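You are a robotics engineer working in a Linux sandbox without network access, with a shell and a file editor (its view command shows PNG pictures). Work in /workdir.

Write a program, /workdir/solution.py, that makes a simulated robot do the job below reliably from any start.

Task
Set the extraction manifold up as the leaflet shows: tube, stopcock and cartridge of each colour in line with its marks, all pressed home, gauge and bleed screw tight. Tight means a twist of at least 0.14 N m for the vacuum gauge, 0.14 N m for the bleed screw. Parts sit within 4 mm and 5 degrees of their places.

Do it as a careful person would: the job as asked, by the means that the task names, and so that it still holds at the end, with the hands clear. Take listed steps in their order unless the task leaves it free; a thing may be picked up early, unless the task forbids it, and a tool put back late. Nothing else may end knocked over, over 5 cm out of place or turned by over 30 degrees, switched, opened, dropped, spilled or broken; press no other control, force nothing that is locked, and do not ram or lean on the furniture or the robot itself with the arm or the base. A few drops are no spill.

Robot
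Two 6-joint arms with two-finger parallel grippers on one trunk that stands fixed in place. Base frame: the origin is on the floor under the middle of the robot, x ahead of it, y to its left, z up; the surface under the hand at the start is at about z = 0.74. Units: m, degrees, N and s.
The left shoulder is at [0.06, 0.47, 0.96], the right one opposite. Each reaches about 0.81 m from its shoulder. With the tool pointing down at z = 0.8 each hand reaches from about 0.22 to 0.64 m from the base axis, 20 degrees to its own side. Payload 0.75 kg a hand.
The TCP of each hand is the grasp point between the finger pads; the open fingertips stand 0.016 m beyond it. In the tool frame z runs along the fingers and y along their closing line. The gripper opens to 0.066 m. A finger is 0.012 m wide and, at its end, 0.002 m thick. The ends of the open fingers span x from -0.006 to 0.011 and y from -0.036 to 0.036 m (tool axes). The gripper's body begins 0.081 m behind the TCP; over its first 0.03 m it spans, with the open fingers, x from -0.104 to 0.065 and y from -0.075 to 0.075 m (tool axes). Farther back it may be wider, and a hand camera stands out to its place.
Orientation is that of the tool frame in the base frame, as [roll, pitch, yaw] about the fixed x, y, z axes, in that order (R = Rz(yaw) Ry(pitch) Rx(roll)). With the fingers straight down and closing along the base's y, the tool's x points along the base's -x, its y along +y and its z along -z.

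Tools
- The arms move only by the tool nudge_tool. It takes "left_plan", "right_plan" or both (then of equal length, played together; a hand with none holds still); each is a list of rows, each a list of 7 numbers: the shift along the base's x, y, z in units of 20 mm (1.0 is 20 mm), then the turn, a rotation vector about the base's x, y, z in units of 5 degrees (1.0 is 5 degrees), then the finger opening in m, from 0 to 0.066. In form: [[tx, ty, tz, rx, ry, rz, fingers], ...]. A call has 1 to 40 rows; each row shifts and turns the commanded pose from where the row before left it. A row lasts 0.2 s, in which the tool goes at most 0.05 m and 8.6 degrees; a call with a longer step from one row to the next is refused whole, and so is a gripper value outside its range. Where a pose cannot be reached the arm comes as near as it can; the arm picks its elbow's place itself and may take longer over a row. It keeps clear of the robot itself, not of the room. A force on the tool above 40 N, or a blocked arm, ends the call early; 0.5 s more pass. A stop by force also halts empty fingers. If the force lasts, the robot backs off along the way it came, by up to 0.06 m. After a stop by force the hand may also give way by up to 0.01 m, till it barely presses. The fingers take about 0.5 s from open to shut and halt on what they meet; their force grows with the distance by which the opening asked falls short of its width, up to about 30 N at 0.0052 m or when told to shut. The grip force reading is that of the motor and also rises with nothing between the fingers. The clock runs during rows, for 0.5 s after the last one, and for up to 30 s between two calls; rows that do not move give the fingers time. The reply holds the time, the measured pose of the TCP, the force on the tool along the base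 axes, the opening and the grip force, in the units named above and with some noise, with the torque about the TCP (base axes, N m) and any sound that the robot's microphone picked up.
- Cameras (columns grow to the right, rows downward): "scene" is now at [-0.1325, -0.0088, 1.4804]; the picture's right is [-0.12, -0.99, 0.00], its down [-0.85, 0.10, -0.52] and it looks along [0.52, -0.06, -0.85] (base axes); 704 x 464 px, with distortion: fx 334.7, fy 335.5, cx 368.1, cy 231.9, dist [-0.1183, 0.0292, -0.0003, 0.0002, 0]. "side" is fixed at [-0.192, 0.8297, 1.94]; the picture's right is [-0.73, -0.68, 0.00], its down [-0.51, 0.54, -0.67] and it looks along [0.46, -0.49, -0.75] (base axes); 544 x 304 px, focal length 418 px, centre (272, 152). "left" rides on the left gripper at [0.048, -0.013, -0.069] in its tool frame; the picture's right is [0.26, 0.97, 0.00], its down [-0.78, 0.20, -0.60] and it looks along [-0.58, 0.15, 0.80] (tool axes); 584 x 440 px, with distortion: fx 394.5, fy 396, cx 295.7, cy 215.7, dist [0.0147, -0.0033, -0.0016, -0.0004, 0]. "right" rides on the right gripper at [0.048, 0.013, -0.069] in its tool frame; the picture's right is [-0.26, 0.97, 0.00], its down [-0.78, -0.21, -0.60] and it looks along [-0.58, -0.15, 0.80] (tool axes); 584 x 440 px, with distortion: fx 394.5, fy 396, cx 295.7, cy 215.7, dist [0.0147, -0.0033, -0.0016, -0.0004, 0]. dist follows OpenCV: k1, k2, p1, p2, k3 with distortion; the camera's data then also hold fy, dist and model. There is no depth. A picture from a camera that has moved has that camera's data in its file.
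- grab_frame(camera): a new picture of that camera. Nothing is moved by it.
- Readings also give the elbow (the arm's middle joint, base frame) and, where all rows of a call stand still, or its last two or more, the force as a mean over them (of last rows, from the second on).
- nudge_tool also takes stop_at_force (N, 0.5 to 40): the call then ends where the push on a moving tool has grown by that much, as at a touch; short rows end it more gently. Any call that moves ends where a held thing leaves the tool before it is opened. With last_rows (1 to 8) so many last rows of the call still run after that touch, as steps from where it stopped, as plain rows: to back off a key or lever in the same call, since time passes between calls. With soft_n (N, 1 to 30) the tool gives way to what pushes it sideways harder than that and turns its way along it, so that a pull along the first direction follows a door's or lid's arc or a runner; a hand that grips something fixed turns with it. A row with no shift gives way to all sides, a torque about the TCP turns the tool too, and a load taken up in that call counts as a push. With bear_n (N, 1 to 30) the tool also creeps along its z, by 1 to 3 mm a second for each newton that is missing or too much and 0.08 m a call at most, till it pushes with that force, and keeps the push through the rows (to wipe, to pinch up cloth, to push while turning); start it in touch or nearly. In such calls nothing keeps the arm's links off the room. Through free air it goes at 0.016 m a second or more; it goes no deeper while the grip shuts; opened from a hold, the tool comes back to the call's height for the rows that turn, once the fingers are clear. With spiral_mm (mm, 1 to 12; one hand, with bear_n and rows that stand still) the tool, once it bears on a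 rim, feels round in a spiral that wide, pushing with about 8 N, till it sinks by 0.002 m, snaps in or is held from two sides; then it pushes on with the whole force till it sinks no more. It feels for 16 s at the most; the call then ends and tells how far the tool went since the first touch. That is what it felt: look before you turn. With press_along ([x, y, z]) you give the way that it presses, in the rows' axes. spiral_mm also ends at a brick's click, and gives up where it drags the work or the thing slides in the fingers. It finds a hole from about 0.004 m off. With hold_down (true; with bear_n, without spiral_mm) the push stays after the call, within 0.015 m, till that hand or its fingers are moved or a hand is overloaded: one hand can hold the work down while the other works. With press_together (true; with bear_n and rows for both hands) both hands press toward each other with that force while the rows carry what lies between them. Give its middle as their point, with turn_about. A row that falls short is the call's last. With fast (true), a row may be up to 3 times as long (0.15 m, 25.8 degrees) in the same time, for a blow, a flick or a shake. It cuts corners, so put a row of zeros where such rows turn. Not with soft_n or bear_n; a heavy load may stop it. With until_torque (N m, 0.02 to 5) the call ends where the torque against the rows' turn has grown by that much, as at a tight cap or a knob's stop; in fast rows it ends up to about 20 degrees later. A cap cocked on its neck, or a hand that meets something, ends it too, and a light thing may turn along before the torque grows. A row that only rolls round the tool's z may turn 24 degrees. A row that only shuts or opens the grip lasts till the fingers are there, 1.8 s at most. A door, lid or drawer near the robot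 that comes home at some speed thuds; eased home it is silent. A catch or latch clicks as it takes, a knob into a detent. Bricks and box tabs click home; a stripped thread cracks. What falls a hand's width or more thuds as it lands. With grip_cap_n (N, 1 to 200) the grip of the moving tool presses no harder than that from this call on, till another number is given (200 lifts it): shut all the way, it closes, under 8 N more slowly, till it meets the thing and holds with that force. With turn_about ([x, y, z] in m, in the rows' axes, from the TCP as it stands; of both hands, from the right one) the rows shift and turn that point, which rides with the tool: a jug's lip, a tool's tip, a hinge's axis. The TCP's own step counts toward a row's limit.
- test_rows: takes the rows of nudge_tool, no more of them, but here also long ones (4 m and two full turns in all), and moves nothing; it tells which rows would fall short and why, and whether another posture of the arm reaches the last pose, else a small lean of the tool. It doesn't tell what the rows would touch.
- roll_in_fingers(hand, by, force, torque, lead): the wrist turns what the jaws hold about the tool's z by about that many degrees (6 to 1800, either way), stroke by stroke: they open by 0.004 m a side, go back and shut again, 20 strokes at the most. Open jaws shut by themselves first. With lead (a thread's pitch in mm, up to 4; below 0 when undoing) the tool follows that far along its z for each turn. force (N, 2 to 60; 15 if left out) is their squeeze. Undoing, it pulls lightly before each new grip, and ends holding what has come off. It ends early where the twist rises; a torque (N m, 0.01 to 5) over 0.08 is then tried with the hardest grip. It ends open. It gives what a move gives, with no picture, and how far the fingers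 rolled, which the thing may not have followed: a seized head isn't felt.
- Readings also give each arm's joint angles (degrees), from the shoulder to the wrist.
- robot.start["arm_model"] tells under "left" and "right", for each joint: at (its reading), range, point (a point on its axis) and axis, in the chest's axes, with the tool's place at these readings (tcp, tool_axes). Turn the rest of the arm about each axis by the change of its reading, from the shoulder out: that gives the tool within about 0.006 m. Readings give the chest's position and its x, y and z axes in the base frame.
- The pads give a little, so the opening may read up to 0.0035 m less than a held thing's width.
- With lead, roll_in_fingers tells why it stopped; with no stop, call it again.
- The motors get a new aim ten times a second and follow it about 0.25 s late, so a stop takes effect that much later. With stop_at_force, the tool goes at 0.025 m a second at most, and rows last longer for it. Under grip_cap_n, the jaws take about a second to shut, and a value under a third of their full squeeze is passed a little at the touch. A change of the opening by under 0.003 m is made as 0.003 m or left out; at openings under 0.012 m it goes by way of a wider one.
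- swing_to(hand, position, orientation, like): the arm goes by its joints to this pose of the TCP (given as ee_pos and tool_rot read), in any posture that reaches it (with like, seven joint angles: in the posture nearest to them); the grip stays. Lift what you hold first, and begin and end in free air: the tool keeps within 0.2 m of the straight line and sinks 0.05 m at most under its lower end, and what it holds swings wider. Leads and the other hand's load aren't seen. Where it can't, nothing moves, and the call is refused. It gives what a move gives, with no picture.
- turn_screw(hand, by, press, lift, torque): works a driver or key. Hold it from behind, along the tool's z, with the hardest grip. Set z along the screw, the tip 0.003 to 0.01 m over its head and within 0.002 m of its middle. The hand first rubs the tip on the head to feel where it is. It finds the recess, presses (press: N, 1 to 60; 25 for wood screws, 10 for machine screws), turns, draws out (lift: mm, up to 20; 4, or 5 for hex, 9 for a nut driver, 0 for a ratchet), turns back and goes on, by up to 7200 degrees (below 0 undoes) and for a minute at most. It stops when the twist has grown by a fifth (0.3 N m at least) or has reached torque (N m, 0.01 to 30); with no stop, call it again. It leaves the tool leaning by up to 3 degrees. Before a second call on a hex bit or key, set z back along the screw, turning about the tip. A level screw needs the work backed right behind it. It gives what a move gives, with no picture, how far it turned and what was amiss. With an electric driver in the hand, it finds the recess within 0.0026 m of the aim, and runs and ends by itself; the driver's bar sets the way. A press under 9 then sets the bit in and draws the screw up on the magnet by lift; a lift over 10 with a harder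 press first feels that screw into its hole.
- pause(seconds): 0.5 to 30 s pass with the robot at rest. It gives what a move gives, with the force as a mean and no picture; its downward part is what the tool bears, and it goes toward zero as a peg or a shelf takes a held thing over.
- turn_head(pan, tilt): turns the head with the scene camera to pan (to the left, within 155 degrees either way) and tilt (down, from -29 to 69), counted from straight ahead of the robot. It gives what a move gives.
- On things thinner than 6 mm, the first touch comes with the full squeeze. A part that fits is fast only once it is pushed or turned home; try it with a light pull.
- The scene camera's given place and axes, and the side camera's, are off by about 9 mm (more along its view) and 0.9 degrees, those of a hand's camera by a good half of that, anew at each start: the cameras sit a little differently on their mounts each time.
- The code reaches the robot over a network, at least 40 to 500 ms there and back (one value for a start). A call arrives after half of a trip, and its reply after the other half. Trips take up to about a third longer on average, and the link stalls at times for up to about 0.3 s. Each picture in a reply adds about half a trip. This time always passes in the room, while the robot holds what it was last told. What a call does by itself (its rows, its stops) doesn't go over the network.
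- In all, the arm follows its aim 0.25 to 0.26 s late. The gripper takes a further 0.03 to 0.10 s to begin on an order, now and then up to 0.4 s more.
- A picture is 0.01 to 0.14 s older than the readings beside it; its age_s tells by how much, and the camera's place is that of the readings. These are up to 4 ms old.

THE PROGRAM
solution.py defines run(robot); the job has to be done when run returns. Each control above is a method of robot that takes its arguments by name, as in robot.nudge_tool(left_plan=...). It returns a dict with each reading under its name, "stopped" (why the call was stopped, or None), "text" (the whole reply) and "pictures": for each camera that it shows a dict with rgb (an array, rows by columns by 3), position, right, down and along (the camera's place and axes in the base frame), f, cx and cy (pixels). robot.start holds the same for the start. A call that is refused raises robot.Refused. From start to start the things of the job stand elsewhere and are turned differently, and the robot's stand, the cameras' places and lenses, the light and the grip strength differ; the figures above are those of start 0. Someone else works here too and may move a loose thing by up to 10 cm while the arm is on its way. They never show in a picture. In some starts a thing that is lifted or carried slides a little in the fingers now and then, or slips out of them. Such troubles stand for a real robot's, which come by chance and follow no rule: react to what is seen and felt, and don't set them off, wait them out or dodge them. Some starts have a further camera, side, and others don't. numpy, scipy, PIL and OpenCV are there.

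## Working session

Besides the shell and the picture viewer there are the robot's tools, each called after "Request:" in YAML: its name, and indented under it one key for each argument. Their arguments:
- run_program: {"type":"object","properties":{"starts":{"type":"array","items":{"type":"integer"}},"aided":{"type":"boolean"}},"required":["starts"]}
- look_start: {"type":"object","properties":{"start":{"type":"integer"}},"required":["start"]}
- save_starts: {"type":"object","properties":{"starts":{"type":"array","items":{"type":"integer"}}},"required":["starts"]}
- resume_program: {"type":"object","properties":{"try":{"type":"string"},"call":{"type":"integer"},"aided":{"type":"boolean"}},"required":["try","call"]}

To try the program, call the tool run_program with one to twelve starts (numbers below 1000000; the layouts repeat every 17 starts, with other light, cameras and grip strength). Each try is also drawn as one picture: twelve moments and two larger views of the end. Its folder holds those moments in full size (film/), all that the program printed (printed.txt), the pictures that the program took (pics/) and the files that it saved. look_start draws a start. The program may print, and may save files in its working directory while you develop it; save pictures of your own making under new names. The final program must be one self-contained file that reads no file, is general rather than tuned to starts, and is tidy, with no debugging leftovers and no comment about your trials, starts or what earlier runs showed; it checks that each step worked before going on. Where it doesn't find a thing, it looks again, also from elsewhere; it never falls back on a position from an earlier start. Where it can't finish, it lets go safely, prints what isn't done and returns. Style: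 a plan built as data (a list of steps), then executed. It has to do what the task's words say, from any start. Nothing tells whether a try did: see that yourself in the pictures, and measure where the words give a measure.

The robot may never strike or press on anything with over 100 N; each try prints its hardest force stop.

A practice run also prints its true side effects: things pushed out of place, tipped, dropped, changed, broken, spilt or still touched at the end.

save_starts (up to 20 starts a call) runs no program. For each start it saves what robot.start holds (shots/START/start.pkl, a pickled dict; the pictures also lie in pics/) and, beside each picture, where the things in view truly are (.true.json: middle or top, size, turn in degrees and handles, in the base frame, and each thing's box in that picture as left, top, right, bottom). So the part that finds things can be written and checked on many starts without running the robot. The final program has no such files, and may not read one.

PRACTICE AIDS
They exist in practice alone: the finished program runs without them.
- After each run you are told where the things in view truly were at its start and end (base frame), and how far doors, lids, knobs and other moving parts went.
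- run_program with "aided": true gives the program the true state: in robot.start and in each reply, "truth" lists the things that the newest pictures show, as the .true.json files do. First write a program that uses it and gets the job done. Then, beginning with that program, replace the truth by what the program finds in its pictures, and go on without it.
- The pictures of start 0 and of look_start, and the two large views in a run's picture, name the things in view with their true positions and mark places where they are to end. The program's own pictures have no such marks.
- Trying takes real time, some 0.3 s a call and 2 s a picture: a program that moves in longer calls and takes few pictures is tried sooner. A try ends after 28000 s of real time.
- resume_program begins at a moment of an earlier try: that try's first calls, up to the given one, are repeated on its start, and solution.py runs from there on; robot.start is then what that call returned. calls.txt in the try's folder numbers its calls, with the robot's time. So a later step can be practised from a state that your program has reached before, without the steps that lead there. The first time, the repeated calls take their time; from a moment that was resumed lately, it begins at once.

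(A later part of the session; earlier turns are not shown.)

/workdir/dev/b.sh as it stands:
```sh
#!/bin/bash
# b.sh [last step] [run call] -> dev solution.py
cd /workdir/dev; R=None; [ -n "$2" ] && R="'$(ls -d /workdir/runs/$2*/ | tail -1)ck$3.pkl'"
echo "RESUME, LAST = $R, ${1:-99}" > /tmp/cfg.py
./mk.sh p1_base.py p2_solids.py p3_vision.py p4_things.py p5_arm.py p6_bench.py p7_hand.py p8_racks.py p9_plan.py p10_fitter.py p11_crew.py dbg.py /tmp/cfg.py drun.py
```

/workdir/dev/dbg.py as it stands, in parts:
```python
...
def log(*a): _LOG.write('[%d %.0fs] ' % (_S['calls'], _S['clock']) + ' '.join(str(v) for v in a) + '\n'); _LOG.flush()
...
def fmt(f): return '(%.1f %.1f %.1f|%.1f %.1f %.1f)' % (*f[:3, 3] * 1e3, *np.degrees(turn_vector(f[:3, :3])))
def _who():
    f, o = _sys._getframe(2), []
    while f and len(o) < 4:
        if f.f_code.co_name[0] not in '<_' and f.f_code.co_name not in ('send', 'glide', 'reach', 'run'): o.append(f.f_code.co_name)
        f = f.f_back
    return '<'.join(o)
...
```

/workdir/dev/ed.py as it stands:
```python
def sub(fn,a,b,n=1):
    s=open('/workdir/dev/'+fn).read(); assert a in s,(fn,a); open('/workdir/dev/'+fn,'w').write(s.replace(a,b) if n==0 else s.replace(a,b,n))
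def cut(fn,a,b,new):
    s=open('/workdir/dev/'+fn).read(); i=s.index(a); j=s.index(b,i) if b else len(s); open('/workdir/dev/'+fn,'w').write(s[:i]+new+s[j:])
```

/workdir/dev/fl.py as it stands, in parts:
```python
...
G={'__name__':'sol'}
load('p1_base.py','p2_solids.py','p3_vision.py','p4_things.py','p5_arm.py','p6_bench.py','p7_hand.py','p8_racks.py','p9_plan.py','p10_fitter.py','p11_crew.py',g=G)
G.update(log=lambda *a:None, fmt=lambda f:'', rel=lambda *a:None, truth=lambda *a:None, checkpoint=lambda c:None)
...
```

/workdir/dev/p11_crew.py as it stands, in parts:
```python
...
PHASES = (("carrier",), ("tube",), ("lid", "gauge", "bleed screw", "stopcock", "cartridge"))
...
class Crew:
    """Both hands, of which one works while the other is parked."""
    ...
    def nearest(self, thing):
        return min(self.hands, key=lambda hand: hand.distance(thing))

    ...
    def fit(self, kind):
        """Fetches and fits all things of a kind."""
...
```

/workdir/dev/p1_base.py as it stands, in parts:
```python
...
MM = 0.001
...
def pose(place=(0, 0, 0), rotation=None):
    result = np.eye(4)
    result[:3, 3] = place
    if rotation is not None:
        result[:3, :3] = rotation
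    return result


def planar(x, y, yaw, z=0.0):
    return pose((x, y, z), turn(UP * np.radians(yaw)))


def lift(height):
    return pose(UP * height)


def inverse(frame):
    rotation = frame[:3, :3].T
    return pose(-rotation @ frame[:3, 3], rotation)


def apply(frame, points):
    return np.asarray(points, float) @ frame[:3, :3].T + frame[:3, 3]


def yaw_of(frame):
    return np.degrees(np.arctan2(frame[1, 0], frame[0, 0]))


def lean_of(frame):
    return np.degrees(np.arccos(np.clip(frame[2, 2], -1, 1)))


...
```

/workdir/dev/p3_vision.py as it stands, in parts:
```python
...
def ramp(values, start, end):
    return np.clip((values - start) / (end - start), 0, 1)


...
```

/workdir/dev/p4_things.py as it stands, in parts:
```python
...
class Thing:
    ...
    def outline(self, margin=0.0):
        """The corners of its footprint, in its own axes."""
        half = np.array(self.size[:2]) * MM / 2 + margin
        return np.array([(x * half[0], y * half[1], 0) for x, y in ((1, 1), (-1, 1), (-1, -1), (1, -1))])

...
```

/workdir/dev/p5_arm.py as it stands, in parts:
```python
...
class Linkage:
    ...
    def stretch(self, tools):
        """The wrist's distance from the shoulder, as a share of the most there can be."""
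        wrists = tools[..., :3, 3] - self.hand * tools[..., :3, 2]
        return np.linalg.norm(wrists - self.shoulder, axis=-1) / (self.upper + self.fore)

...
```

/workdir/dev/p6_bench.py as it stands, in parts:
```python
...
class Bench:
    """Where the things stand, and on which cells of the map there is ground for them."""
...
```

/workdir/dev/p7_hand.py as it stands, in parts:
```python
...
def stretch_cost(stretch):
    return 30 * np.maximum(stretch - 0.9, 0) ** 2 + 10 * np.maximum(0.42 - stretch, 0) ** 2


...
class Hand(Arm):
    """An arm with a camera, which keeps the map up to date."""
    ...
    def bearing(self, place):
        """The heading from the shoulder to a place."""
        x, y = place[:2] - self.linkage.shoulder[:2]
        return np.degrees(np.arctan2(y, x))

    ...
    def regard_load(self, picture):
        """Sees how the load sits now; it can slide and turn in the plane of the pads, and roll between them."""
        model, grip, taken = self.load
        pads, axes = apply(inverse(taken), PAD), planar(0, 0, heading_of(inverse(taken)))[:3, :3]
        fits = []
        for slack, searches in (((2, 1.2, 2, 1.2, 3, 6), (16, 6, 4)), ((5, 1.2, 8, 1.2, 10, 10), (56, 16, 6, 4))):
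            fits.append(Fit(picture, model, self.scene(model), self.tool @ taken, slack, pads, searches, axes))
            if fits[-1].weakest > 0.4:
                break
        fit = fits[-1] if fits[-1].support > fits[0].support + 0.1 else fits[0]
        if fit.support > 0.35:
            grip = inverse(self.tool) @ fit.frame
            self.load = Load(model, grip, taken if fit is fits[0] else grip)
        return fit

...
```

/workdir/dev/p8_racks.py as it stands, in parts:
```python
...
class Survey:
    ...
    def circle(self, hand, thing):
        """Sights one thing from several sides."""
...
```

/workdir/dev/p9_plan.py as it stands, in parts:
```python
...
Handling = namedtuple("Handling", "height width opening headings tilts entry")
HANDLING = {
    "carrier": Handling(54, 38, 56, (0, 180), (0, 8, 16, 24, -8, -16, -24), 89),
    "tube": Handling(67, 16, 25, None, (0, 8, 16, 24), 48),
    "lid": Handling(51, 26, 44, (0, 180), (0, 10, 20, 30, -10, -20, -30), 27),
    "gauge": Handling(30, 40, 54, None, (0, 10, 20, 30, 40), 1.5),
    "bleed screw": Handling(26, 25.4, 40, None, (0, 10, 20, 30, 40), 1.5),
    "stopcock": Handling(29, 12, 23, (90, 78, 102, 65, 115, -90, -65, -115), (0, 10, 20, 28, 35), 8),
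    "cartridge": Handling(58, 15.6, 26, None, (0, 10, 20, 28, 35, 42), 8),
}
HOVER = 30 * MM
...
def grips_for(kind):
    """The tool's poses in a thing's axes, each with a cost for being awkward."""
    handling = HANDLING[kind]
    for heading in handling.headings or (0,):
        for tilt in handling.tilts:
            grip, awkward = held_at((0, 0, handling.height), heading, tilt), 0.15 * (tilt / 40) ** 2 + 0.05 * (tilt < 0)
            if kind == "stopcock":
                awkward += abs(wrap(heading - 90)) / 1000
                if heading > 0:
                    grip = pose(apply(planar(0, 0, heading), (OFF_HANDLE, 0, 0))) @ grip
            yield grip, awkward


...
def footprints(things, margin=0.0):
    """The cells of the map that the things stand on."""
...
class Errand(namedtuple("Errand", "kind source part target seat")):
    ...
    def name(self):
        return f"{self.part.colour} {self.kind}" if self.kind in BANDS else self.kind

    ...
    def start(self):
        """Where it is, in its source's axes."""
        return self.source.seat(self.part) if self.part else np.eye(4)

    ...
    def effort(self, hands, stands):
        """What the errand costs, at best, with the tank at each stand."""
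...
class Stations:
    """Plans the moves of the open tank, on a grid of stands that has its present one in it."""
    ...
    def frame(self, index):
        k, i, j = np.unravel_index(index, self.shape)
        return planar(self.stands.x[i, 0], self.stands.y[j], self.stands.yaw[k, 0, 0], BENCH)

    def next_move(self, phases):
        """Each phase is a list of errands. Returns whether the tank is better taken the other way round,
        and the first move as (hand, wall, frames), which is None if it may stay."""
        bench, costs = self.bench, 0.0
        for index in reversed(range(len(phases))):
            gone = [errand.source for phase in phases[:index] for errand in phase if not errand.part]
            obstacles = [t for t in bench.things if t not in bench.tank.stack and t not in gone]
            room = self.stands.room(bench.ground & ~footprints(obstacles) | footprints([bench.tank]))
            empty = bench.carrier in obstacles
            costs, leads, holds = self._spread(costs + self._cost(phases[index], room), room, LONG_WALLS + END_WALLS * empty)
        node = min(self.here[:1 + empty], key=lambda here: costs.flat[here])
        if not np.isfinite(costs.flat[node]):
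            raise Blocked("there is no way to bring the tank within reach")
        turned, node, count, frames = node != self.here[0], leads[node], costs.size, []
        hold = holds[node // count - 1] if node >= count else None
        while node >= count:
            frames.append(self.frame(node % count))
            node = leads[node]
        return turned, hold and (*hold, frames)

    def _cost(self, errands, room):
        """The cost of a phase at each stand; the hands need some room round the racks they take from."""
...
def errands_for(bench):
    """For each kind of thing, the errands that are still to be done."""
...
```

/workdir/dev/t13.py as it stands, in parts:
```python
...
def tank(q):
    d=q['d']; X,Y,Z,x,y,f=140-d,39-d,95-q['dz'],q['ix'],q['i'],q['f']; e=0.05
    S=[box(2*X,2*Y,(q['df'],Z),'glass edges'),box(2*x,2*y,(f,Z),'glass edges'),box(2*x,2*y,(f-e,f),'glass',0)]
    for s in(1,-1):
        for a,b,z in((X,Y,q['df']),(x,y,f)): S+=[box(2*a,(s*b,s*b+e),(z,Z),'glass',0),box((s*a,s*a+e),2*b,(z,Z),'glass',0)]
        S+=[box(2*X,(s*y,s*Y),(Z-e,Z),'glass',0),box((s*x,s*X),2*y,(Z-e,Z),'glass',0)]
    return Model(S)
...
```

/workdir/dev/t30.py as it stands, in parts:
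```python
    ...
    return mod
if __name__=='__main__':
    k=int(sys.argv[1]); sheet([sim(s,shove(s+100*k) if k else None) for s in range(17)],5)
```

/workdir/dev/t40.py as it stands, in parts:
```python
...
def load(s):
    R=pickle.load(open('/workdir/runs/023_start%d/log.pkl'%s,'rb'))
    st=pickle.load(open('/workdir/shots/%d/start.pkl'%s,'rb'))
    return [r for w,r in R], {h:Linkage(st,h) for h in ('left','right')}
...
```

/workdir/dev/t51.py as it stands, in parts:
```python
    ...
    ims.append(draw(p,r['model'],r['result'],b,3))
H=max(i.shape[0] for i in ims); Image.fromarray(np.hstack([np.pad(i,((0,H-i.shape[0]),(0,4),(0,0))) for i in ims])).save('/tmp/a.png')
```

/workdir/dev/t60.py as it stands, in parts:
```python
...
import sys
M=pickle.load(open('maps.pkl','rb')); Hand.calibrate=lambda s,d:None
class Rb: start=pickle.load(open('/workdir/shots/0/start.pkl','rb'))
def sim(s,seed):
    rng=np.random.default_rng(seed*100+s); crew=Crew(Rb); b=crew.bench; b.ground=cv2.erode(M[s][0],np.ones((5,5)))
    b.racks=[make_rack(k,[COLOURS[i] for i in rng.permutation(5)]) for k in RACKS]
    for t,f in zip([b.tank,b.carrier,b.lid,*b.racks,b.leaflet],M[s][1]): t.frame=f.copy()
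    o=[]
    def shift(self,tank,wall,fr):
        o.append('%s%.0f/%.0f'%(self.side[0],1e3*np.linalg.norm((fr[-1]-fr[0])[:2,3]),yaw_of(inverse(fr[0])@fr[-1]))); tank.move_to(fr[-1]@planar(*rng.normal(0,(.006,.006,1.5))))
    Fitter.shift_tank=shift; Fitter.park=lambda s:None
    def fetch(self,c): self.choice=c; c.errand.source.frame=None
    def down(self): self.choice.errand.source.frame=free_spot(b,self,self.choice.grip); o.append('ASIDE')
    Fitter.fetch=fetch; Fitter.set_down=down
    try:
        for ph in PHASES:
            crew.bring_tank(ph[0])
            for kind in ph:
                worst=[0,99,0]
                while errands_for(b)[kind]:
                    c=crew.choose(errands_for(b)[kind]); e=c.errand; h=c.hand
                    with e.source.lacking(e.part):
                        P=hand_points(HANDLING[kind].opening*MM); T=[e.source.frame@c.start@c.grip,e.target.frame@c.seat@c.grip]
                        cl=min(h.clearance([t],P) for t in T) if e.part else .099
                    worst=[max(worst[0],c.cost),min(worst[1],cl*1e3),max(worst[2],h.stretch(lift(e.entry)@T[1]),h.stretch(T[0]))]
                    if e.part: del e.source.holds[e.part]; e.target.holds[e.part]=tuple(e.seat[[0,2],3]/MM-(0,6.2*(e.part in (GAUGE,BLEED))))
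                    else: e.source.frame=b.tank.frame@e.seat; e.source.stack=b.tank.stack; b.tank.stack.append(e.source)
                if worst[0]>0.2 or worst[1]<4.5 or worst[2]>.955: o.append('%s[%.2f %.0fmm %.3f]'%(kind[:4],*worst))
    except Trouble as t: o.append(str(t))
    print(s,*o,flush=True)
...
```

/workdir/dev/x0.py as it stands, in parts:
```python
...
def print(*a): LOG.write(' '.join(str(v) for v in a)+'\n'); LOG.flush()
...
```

```bash
cd /workdir/dev && cat > t61.py <<'E'
# top view of layouts
from fl import *
import sys
M=pickle.load(open('maps.pkl','rb'))
def top(b,extra=(),sc=420):
    im=np.full((int(.8*sc),int(1.5*sc),3),90,np.uint8)
    g=cv2.resize(b.ground[::-1,::-1],(im.shape[1],im.shape[0]),interpolation=0); im[g>0]=220
    P=lambda p:(int((0.75-p[1])*sc),int((0.9-p[0])*sc))
    for t in b.things:
        c=apply(t.frame,t.outline()); cv2.polylines(im,[np.array([P(p) for p in c])],True,(0,0,255) if t is b.tank else (0,0,0),1,cv2.LINE_AA)
        cv2.putText(im,t.name[:4],P(t.frame[:3,3]+(0,.03,0)),0,.4,(200,0,0),1,cv2.LINE_AA)
        cv2.line(im,P(t.frame[:3,3]),P(apply(t.frame,(0,-.04,0))),(0,150,0),1)
    for f in extra:
        c=apply(f,b.tank.outline()); cv2.polylines(im,[np.array([P(p) for p in c])],True,(255,0,255),1,cv2.LINE_AA)
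    for y in (.47,-.47):
        for r in (.5,.6): cv2.circle(im,P((.06,y)),int(r*sc),(0,160,255),1,cv2.LINE_AA)
    return im
def bench(s):
    b=Bench(None); b.ground=cv2.erode(M[s][0],np.ones((5,5)))
    for t,f in zip([b.tank,b.carrier,b.lid,*b.racks,b.leaflet],M[s][1]): t.frame=f.copy()
    return b
if __name__=='__main__':
    L=[int(a) for a in sys.argv[1:]]; ims=[top(bench(s)) for s in L]
    for im,s in zip(ims,L): cv2.putText(im,str(s),(5,20),0,.7,(0,255,255),2)
    if len(ims)%2: ims.append(ims[0]*0)
    cv2.imwrite('/tmp/a.png',np.vstack([np.hstack(ims[i:i+2]) for i in range(0,len(ims),2)]))
E
python t61.py 1 8 0 15 3 12
```

```text
(no output)
```

View /tmp/a.png

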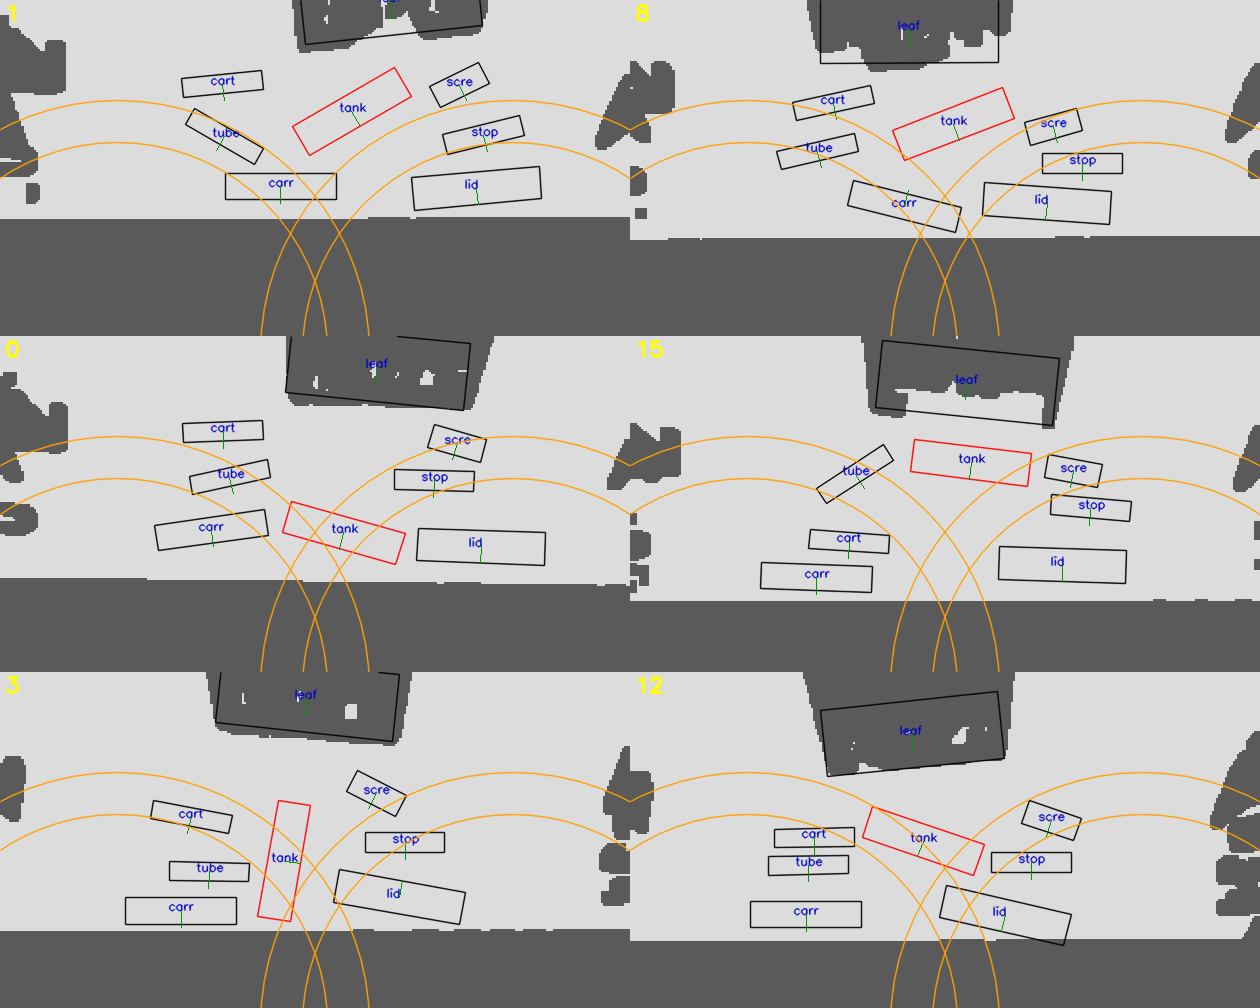

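```bash
cd /workdir/dev && cat > t62.py <<'E'
from t61 import *
Hand.calibrate=lambda s,d:None
class Rb: start=pickle.load(open('/workdir/shots/0/start.pkl','rb'))
s=int(sys.argv[1]); crew=Crew(Rb); b=crew.bench; b.ground=cv2.erode(M[s][0],np.ones((5,5)))
for t,f in zip([b.tank,b.carrier,b.lid,*b.racks,b.leaflet],M[s][1]): t.frame=f.copy()
S=Stations(b,crew.hands); E=errands_for(b)
room=S.stands.room(b.ground & ~footprints(b.racks+[b.leaflet]) | footprints([b.tank]))
for k,es in E.items():
    for e in es:
        c=e.effort(crew.hands,S.stands)+np.where(room>0,0,np.inf); h=crew.nearest(e.source)
        st=e.source.frame@e.start
        fs=[]
        for g,a in grips_for(k):
            s0=planar(*st[:2,3],h.bearing(st[:3,3]),st[2,3]) if HANDLING[k].headings is None else st
            fs.append((round(float(h.stretch(lift(.04)@s0@g)),3),round(180-lean_of(g))))
        print(e.name,'feasible',np.isfinite(c).sum(),'min %.2f'%c.min(),sorted(fs)[:3])
tot=S._cost([e for k in PHASES[2] for e in E[k]],room)+np.where(room>-.015,0,np.inf)
print(np.isfinite(tot).sum()); 
for i in np.argsort(tot.ravel())[:8]: f=S.frame(i); print(f[:2,3].round(3),round(yaw_of(f)),tot.flat[i].round(2),room.flat[i].round(3))
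E
python t62.py 1
```

```text
carrier feasible 163 min 0.03 [(0.83, 24), (0.834, 24), (0.859, 16)]
red tube feasible 411 min 0.02 [(0.841, 24), (0.887, 16), (0.935, 8)]
yellow tube feasible 325 min 0.02 [(0.831, 24), (0.878, 16), (0.925, 8)]
green tube feasible 300 min 0.02 [(0.825, 24), (0.872, 16), (0.919, 8)]
blue tube feasible 325 min 0.02 [(0.823, 24), (0.87, 16), (0.917, 8)]
purple tube feasible 411 min 0.02 [(0.825, 24), (0.872, 16), (0.919, 8)]
lid feasible 1374 min 0.06 [(0.666, 20), (0.666, 20), (0.667, 30)]
gauge feasible 742 min 0.10 [(0.872, 40), (0.923, 30), (0.979, 20)]
bleed screw feasible 761 min 0.08 [(0.844, 40), (0.895, 30), (0.95, 20)]
red stopcock feasible 1456 min 0.00 [(0.671, 35), (0.675, 35), (0.678, 35)]
yellow stopcock feasible 1466 min 0.00 [(0.672, 35), (0.675, 35), (0.679, 35)]
green stopcock feasible 1431 min 0.00 [(0.678, 35), (0.678, 35), (0.689, 35)]
blue stopcock feasible 1275 min 0.00 [(0.686, 35), (0.689, 35), (0.693, 35)]
purple stopcock feasible 1243 min 0.00 [(0.699, 35), (0.703, 35), (0.706, 35)]
red cartridge feasible 807 min 0.11 [(0.861, 42), (0.895, 35), (0.933, 28)]
yellow cartridge feasible 712 min 0.13 [(0.885, 42), (0.919, 35), (0.957, 28)]
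green cartridge feasible 706 min 0.18 [(0.911, 42), (0.946, 35), (0.983, 28)]
blue cartridge feasible 712 min 0.21 [(0.94, 42), (0.975, 35), (1.012, 28)]
purple cartridge feasible 0 min inf [(0.972, 42), (1.007, 35), (1.044, 28)]
0
[ 0.255 -0.248] -60 inf -0.234
[ 0.255 -0.228] -60 inf -0.23
[ 0.255 -0.208] -60 inf -0.23
[ 0.255 -0.188] -60 inf -0.23
[ 0.255 -0.168] -60 inf -0.23
[ 0.255 -0.148] -60 inf -0.23
[ 0.255 -0.128] -60 inf -0.23
[ 0.255 -0.108] -60 inf -0.23
```

```bash
cd /workdir/dev && cat >> t62.py <<'E'
for idx in range(3):
    gone=[e.source for ph in PHASES[:idx] for k in ph for e in E[k] if not e.part]
    ob=[t for t in b.things if t not in b.tank.stack and t not in gone]
    room=S.stands.room(b.ground & ~footprints(ob) | footprints([b.tank]))
    tot=S._cost([e for k in PHASES[idx] for e in E[k]],room)+np.where(room>-.015,0,np.inf)
    print('phase',idx,np.isfinite(tot).sum(),'here room',room.flat[S.here[0]].round(3),[(tuple(S.frame(i)[:2,3].round(2).tolist()),round(yaw_of(S.frame(i))),float(tot.flat[i].round(2)),float(room.flat[i].round(3))) for i in np.argsort(tot.ravel())[:4]])
E
python t62.py 3 | grep -E 'carrier|phase'; python t62.py 12 | grep -E 'carrier|phase'; python t62.py 8 | grep -E 'carrier|phase'
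```

```text
carrier feasible 682 min 0.03 [(0.471, 24), (0.473, 24), (0.487, 16)]
phase 0 662 here room 0.025 [((0.45, 0.09), 0, 0.06, 0.02500000037252903), ((0.45, 0.09), 10, 0.06, 0.02500000037252903), ((0.45, 0.09), 180, 0.07, 0.02500000037252903), ((0.45, 0.09), -170, 0.07, 0.02500000037252903)]
phase 1 736 here room 0.025 [((0.45, 0.07), 20, 0.03, 0.02500000037252903), ((0.45, 0.07), -160, 0.03, 0.02500000037252903), ((0.47, 0.07), 30, 0.04, 0.01600000075995922), ((0.45, 0.07), 10, 0.04, 0.02500000037252903)]
phase 2 0 here room 0.025 [((0.27, -0.25), -10, inf, -0.16500000655651093), ((0.27, -0.23), -10, inf, -0.16200000047683716), ((0.27, -0.21), -10, inf, -0.1599999964237213), ((0.27, -0.19), -10, inf, -0.1599999964237213)]
carrier feasible 1562 min 0.03 [(0.452, 24), (0.454, 24), (0.467, 16)]
phase 0 1056 here room 0.02 [((0.44, 0.11), -169, 0.03, 0.03099999949336052), ((0.42, 0.11), -169, 0.03, 0.019999999552965164), ((0.42, 0.13), -169, 0.03, 0.019999999552965164), ((0.44, 0.13), -169, 0.03, 0.02500000037252903)]
phase 1 1426 here room 0.02 [((0.34, 0.19), -79, 0.0, 0.019999999552965164), ((0.34, 0.21), 101, 0.0, 0.019999999552965164), ((0.34, 0.19), 101, 0.0, 0.019999999552965164), ((0.32, 0.21), -89, 0.0, 0.019999999552965164)]
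phase 2 0 here room 0.02 [((0.26, -0.25), -109, inf, -0.09000000357627869), ((0.26, -0.23), -109, inf, -0.09000000357627869), ((0.26, -0.21), -109, inf, -0.09000000357627869), ((0.26, -0.19), -109, inf, -0.09000000357627869)]
carrier feasible 1468 min 0.03 [(0.781, 24), (0.784, 24), (0.802, 16)]
phase 0 90 here room 0.027 [((0.48, 0.24), 121, 0.27, -0.007000000216066837), ((0.48, 0.24), -59, 0.27, -0.007000000216066837), ((0.48, 0.06), -109, 0.32, 0.004999999888241291), ((0.54, 0.18), 101, 0.32, -0.007000000216066837)]
phase 1 1140 here room 0.027 [((0.44, 0.22), -79, 0.01, 0.04600000008940697), ((0.42, 0.2), -79, 0.01, 0.029999999329447746), ((0.42, 0.24), -79, 0.01, 0.029999999329447746), ((0.42, 0.22), -79, 0.01, 0.029999999329447746)]
phase 2 0 here room 0.027 [((0.26, -0.24), -69, inf, -0.1599999964237213), ((0.26, -0.22), -69, inf, -0.1599999964237213), ((0.26, -0.2), -69, inf, -0.1599999964237213), ((0.26, -0.18), -69, inf, -0.1599999964237213)]
```

```bash
cd /workdir/dev && python t62.py 3 | grep -vE 'phase|^\[' | cut -c1-120; cat t60.py | grep -n "Fitter.fetch"
```

```text
carrier feasible 682 min 0.03 [(0.471, 24), (0.473, 24), (0.487, 16)]
red tube feasible 1322 min 0.00 [(0.529, 24), (0.577, 16), (0.624, 8)]
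yellow tube feasible 1389 min 0.00 [(0.553, 24), (0.6, 16), (0.647, 8)]
green tube feasible 1450 min 0.00 [(0.58, 24), (0.627, 16), (0.675, 8)]
blue tube feasible 1389 min 0.00 [(0.612, 24), (0.659, 16), (0.706, 8)]
purple tube feasible 1322 min 0.00 [(0.647, 24), (0.694, 16), (0.741, 8)]
lid feasible 924 min 0.01 [(0.551, 30), (0.555, 30), (0.591, 20)]
gauge feasible 801 min 0.04 [(0.793, 40), (0.844, 30), (0.9, 20)]
bleed screw feasible 877 min 0.12 [(0.885, 40), (0.935, 30), (0.99, 20)]
red stopcock feasible 995 min 0.02 [(0.717, 35), (0.734, 35), (0.753, 28)]
yellow stopcock feasible 996 min 0.01 [(0.679, 35), (0.694, 35), (0.716, 28)]
green stopcock feasible 967 min 0.01 [(0.645, 35), (0.656, 35), (0.677, 35)]
blue stopcock feasible 1054 min 0.01 [(0.615, 35), (0.623, 35), (0.64, 35)]
purple stopcock feasible 1051 min 0.00 [(0.589, 35), (0.593, 35), (0.608, 35)]
red cartridge feasible 1215 min 0.00 [(0.634, 42), (0.67, 35), (0.708, 28)]
yellow cartridge feasible 1266 min 0.00 [(0.637, 42), (0.672, 35), (0.71, 28)]
green cartridge feasible 1262 min 0.00 [(0.644, 42), (0.679, 35), (0.717, 28)]
blue cartridge feasible 1266 min 0.00 [(0.655, 42), (0.69, 35), (0.728, 28)]
purple cartridge feasible 1582 min 0.00 [(0.67, 42), (0.705, 35), (0.743, 28)]
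52
16:    Fitter.fetch=fetch; Fitter.set_down=down
```

```bash
cd /workdir/dev && cat > /tmp/e.py <<'E'
from ed import *
sub('p9_plan.py','"gauge": Handling(30, 40, 54, None, (0, 10, 20, 30, 40), 1.5)','"gauge": Handling(30, 40, 54, None, (0, 10, 20, 30, 40, 48), 1.5)')
sub('p9_plan.py','Handling(26, 25.4, 40, None, (0, 10, 20, 30, 40), 1.5)','Handling(26, 25.4, 40, None, (0, 10, 20, 30, 40, 48), 1.5)')
sub('p9_plan.py','(0, 10, 20, 28, 35), 8)','(0, 10, 20, 28, 35, 42), 8)')
sub('p9_plan.py','(0, 10, 20, 28, 35, 42), 8),\n}','(0, 10, 20, 28, 35, 42, 49, 56), 8),\n}')
sub('p9_plan.py','0.15 * (tilt / 40) ** 2 + 0.05 * (tilt < 0)','0.15 * (tilt / 40) ** 2 + 0.05 * (tilt < 0)\n            awkward += ramp(tilt, 35, 60) ** 2')
sub('t60.py',"worst=[0,99,0]","worst=[0,99,0,0]")
sub('t60.py',"h.stretch(T[0]))]","h.stretch(T[0])),max(worst[3],180-lean_of(c.grip))]")
sub('t60.py',"'%s[%.2f %.0fmm %.3f]'","'%s[%.2f %.0fmm %.3f t%.0f]'")
sub('t60.py',"worst[1]<4.5","worst[1]<2.5")
E
PYTHONPATH=. python /tmp/e.py; (python t60.py 1 > /tmp/o1 & python t60.py 2 > /tmp/o2; wait); cat /tmp/o1; echo; cat /tmp/o2
```

```text
0 r72/10 tube[0.27 3mm 0.960 t24] cart[0.29 3mm 0.956 t35]
1 ASIDE l100/0 r161/-20 l102/-0 stop[0.22 3mm 0.928 t28] cart[1.21 -2mm 0.948 t49]
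2 r144/70
3 ASIDE l45/50 r100/50 cart[0.22 6mm 0.929 t28]
4 r189/0
5 r117/0 carr[0.26 99mm 0.909 t24] tube[0.23 3mm 0.944 t24] l72/-70 lid[0.23 99mm 0.939 t20] stop[0.22 6mm 0.964 t20]
6 r100/-0 r85/30
7 l63/-10 carr[0.30 99mm 0.940 t24] l100/-30 stop[0.28 4mm 0.954 t20]
8 ASIDE ASIDE l72/0 l165/-20 r100/0 cart[0.25 3mm 0.927 t35]
9 r126/10 r0/30
10 r156/-30
11 l126/-90 l134/0 stop[0.25 2mm 0.936 t20] cart[0.23 4mm 0.915 t35]
12 ASIDE l184/20 stop[0.20 5mm 0.925 t20]
13 l113/-30 l108/-60 stop[0.33 4mm 0.959 t20]
14 r117/60 r63/30
15 r228/40 carr[0.20 99mm 0.883 t16] lid[0.22 99mm 0.923 t20] stop[0.47 5mm 0.979 t20] cart[0.24 6mm 0.944 t28]
16 l200/-40 stop[0.21 6mm 0.948 t20]

0 r72/10 tube[0.24 3mm 0.953 t24] stop[0.23 4mm 0.952 t20] cart[0.29 3mm 0.956 t35]
1 ASIDE l100/0 r156/-30 tube[0.21 3mm 0.947 t24] r60/10 lid[0.21 99mm 0.925 t20] gaug[0.22 10mm 0.908 t40] stop[0.25 3mm 0.944 t28] cart[0.73 -1mm 0.961 t49]
2 r144/70
3 ASIDE l40/50 r134/50 lid[0.21 99mm 0.895 t0] cart[0.25 6mm 0.940 t28]
4 r189/0
5 r172/90 l45/10
6 r100/-0 carr[0.22 99mm 0.911 t16] r85/30 stop[0.61 5mm 0.973 t10] cart[0.21 6mm 0.952 t28]
7 l63/-10 carr[0.29 99mm 0.934 t24] l100/-30 tube[0.21 3mm 0.939 t24] cart[0.29 4mm 0.956 t28]
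8 ASIDE ASIDE l72/0 l134/-20 carr[0.21 99mm 0.924 t0] l108/0 cart[0.32 3mm 0.958 t35]
9 r108/10 r28/20
10 r156/-30
11 l126/-90 l117/-0 stop[0.31 5mm 0.968 t20]
12 ASIDE l197/20
13 l113/-30 l72/-30 lid[0.23 99mm 0.937 t20] stop[0.23 6mm 0.976 t20]
14 r100/90 r82/-0
15 r253/20 gaug[0.23 10mm 0.953 t30] stop[0.29 6mm 0.963 t20] cart[0.30 2mm 0.934 t20]
16 l200/-40
```

```bash
cd /workdir/dev && cat > /tmp/e.py <<'E'
from ed import *
sub('p7_hand.py','return 30 * np.maximum(stretch - 0.9, 0) ** 2 + 10 * np.maximum(0.42 - stretch, 0) ** 2','return sum(weight * np.maximum(excess, 0) ** 2\n               for weight, excess in ((30, stretch - 0.9), (300, stretch - 0.945), (10, 0.42 - stretch)))')
sub('p9_plan.py','''        if not np.isfinite(costs.flat[node]):''','''        log('COST %.2f' % costs.flat[node])  #D
        if not np.isfinite(costs.flat[node]):''')
sub('t60.py',"    o=[]\n","    o=[]; G['log']=lambda *a: o.append('<%s>'%a[0][5:]) if a[0].startswith('COST') else None\n")
E
PYTHONPATH=. python /tmp/e.py; (python t60.py 1 > /tmp/o1 & python t60.py 2 > /tmp/o2; wait); cat /tmp/o1; echo; cat /tmp/o2 | sed 's/<[^>]*> *//g'
```

```text
0 <1.52> r72/10 <0.96> <0.78> tube[0.38 3mm 0.960 t24] <0.65> cart[0.32 3mm 0.956 t35]
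1 <inf> ASIDE <3.37> l100/0 <2.54> r161/-20 <1.88> <1.84> <1.73> l102/-0 <1.38> stop[0.22 3mm 0.928 t28] cart[1.21 -2mm 0.948 t49]
2 <1.13> r144/70 <0.54> <0.43> <0.31>
3 <inf> ASIDE <1.69> <1.60> l45/50 <1.17> <1.13> r100/50 <0.57> cart[0.22 6mm 0.929 t28]
4 <1.08> r189/0 <0.57> <0.41> <0.36>
5 <3.24> r117/0 <2.48> carr[0.26 99mm 0.909 t24] <2.31> tube[0.23 3mm 0.944 t24] <2.13> l72/-70 <1.03> lid[0.23 99mm 0.939 t20] stop[0.26 6mm 0.942 t28]
6 <2.21> r100/-0 <2.07> <1.95> <1.79> r85/30 <0.82> cart[0.20 6mm 0.944 t28]
7 <2.30> l45/0 <2.18> carr[0.43 99mm 0.956 t24] <1.62> l141/-40 <1.04> <0.95> stop[0.39 4mm 0.957 t20]
8 <inf> ASIDE <inf> ASIDE <2.18> l72/0 <1.67> l165/-20 <1.04> <1.04> <1.01> r100/0 <0.59> cart[0.25 3mm 0.927 t35]
9 <2.01> r126/10 <1.36> <1.31> <1.21> r0/30 <0.76>
10 <1.29> <1.23> r156/-30 <0.70> <0.50>
11 <2.44> l126/-90 <1.91> <1.89> <1.85> l134/0 <1.42> stop[0.25 2mm 0.936 t20] cart[0.23 4mm 0.915 t35]
12 <inf> ASIDE <1.56> l184/20 <0.97> <0.91> <0.87> stop[0.20 5mm 0.925 t20]
13 <3.79> l113/-30 <3.06> <3.00> <2.98> l108/-60 <1.15> r20/10 <0.75> stop[0.26 4mm 0.945 t20]
14 <1.70> r117/60 <1.16> <1.05> <0.87> r63/30 <0.40>
15 <2.88> r228/40 <1.83> carr[0.20 99mm 0.883 t16] <1.60> <1.44> lid[0.22 99mm 0.923 t20] stop[0.50 5mm 0.939 t20] cart[0.25 6mm 0.944 t28]
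16 <1.29> l200/-40 <0.71> <0.65> <0.58> stop[0.23 6mm 0.916 t28]

0 r72/10 tube[0.28 3mm 0.953 t24] stop[0.28 4mm 0.952 t20] cart[0.33 3mm 0.952 t42]
1 ASIDE l100/0 r156/-30 tube[0.22 3mm 0.947 t24] r60/10 lid[0.21 99mm 0.925 t20] gaug[0.22 10mm 0.908 t40] stop[0.25 3mm 0.944 t28] cart[0.74 -1mm 0.948 t49]
2 r144/70 
3 ASIDE l40/50 r134/50 lid[0.21 99mm 0.895 t0] cart[0.25 6mm 0.940 t28]
4 r189/0 
5 r117/0 carr[0.28 99mm 0.929 t24] tube[0.24 3mm 0.943 t24] l72/-80 lid[0.23 99mm 0.942 t20] gaug[0.24 10mm 0.953 t30] stop[0.25 3mm 0.940 t28] cart[0.21 3mm 0.918 t35]
6 r100/-0 carr[0.22 99mm 0.911 t16] r85/30 stop[0.65 4mm 0.948 t28] cart[0.21 4mm 0.912 t35]
7 l45/0 carr[0.37 99mm 0.951 t24] l141/-40 tube[0.20 3mm 0.938 t24] cart[0.36 4mm 0.956 t28]
8 ASIDE ASIDE l72/0 l134/-20 carr[0.21 99mm 0.924 t0] l108/0 cart[0.38 3mm 0.934 t42]
9 r108/10 r28/20 
10 r156/-30 
11 l126/-90 l117/-0 stop[0.35 6mm 0.938 t28]
12 ASIDE l197/20 
13 l113/-30 l72/-30 lid[0.23 99mm 0.937 t20] stop[0.27 6mm 0.945 t28]
14 r100/90 r82/-0 
15 r209/40 r45/-10 stop[0.25 6mm 0.948 t20]
16 l200/-40 
```

```bash
cd /workdir/dev && cat > /tmp/e.py <<'E'
from ed import *
sub('p7_hand.py','''            grip = inverse(self.tool) @ fit.frame
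''','''            was = grip  #D
            grip = inverse(self.tool) @ fit.frame
            if np.linalg.norm((apply(grip, pads) - apply(was, pads))) > 2.5 * MM or lean_of(inverse(was) @ grip) > 3.5: log('SLIDE', _who(), fmt(inverse(was @ pose(pads)) @ grip @ pose(pads)), 's%.2f' % fit.support)  #D
''')
E
PYTHONPATH=. python /tmp/e.py; mkdir -p bak8 && cp p*.py drun.py dbg.py bak8/; ./b.sh
```

```text
(no output)
```

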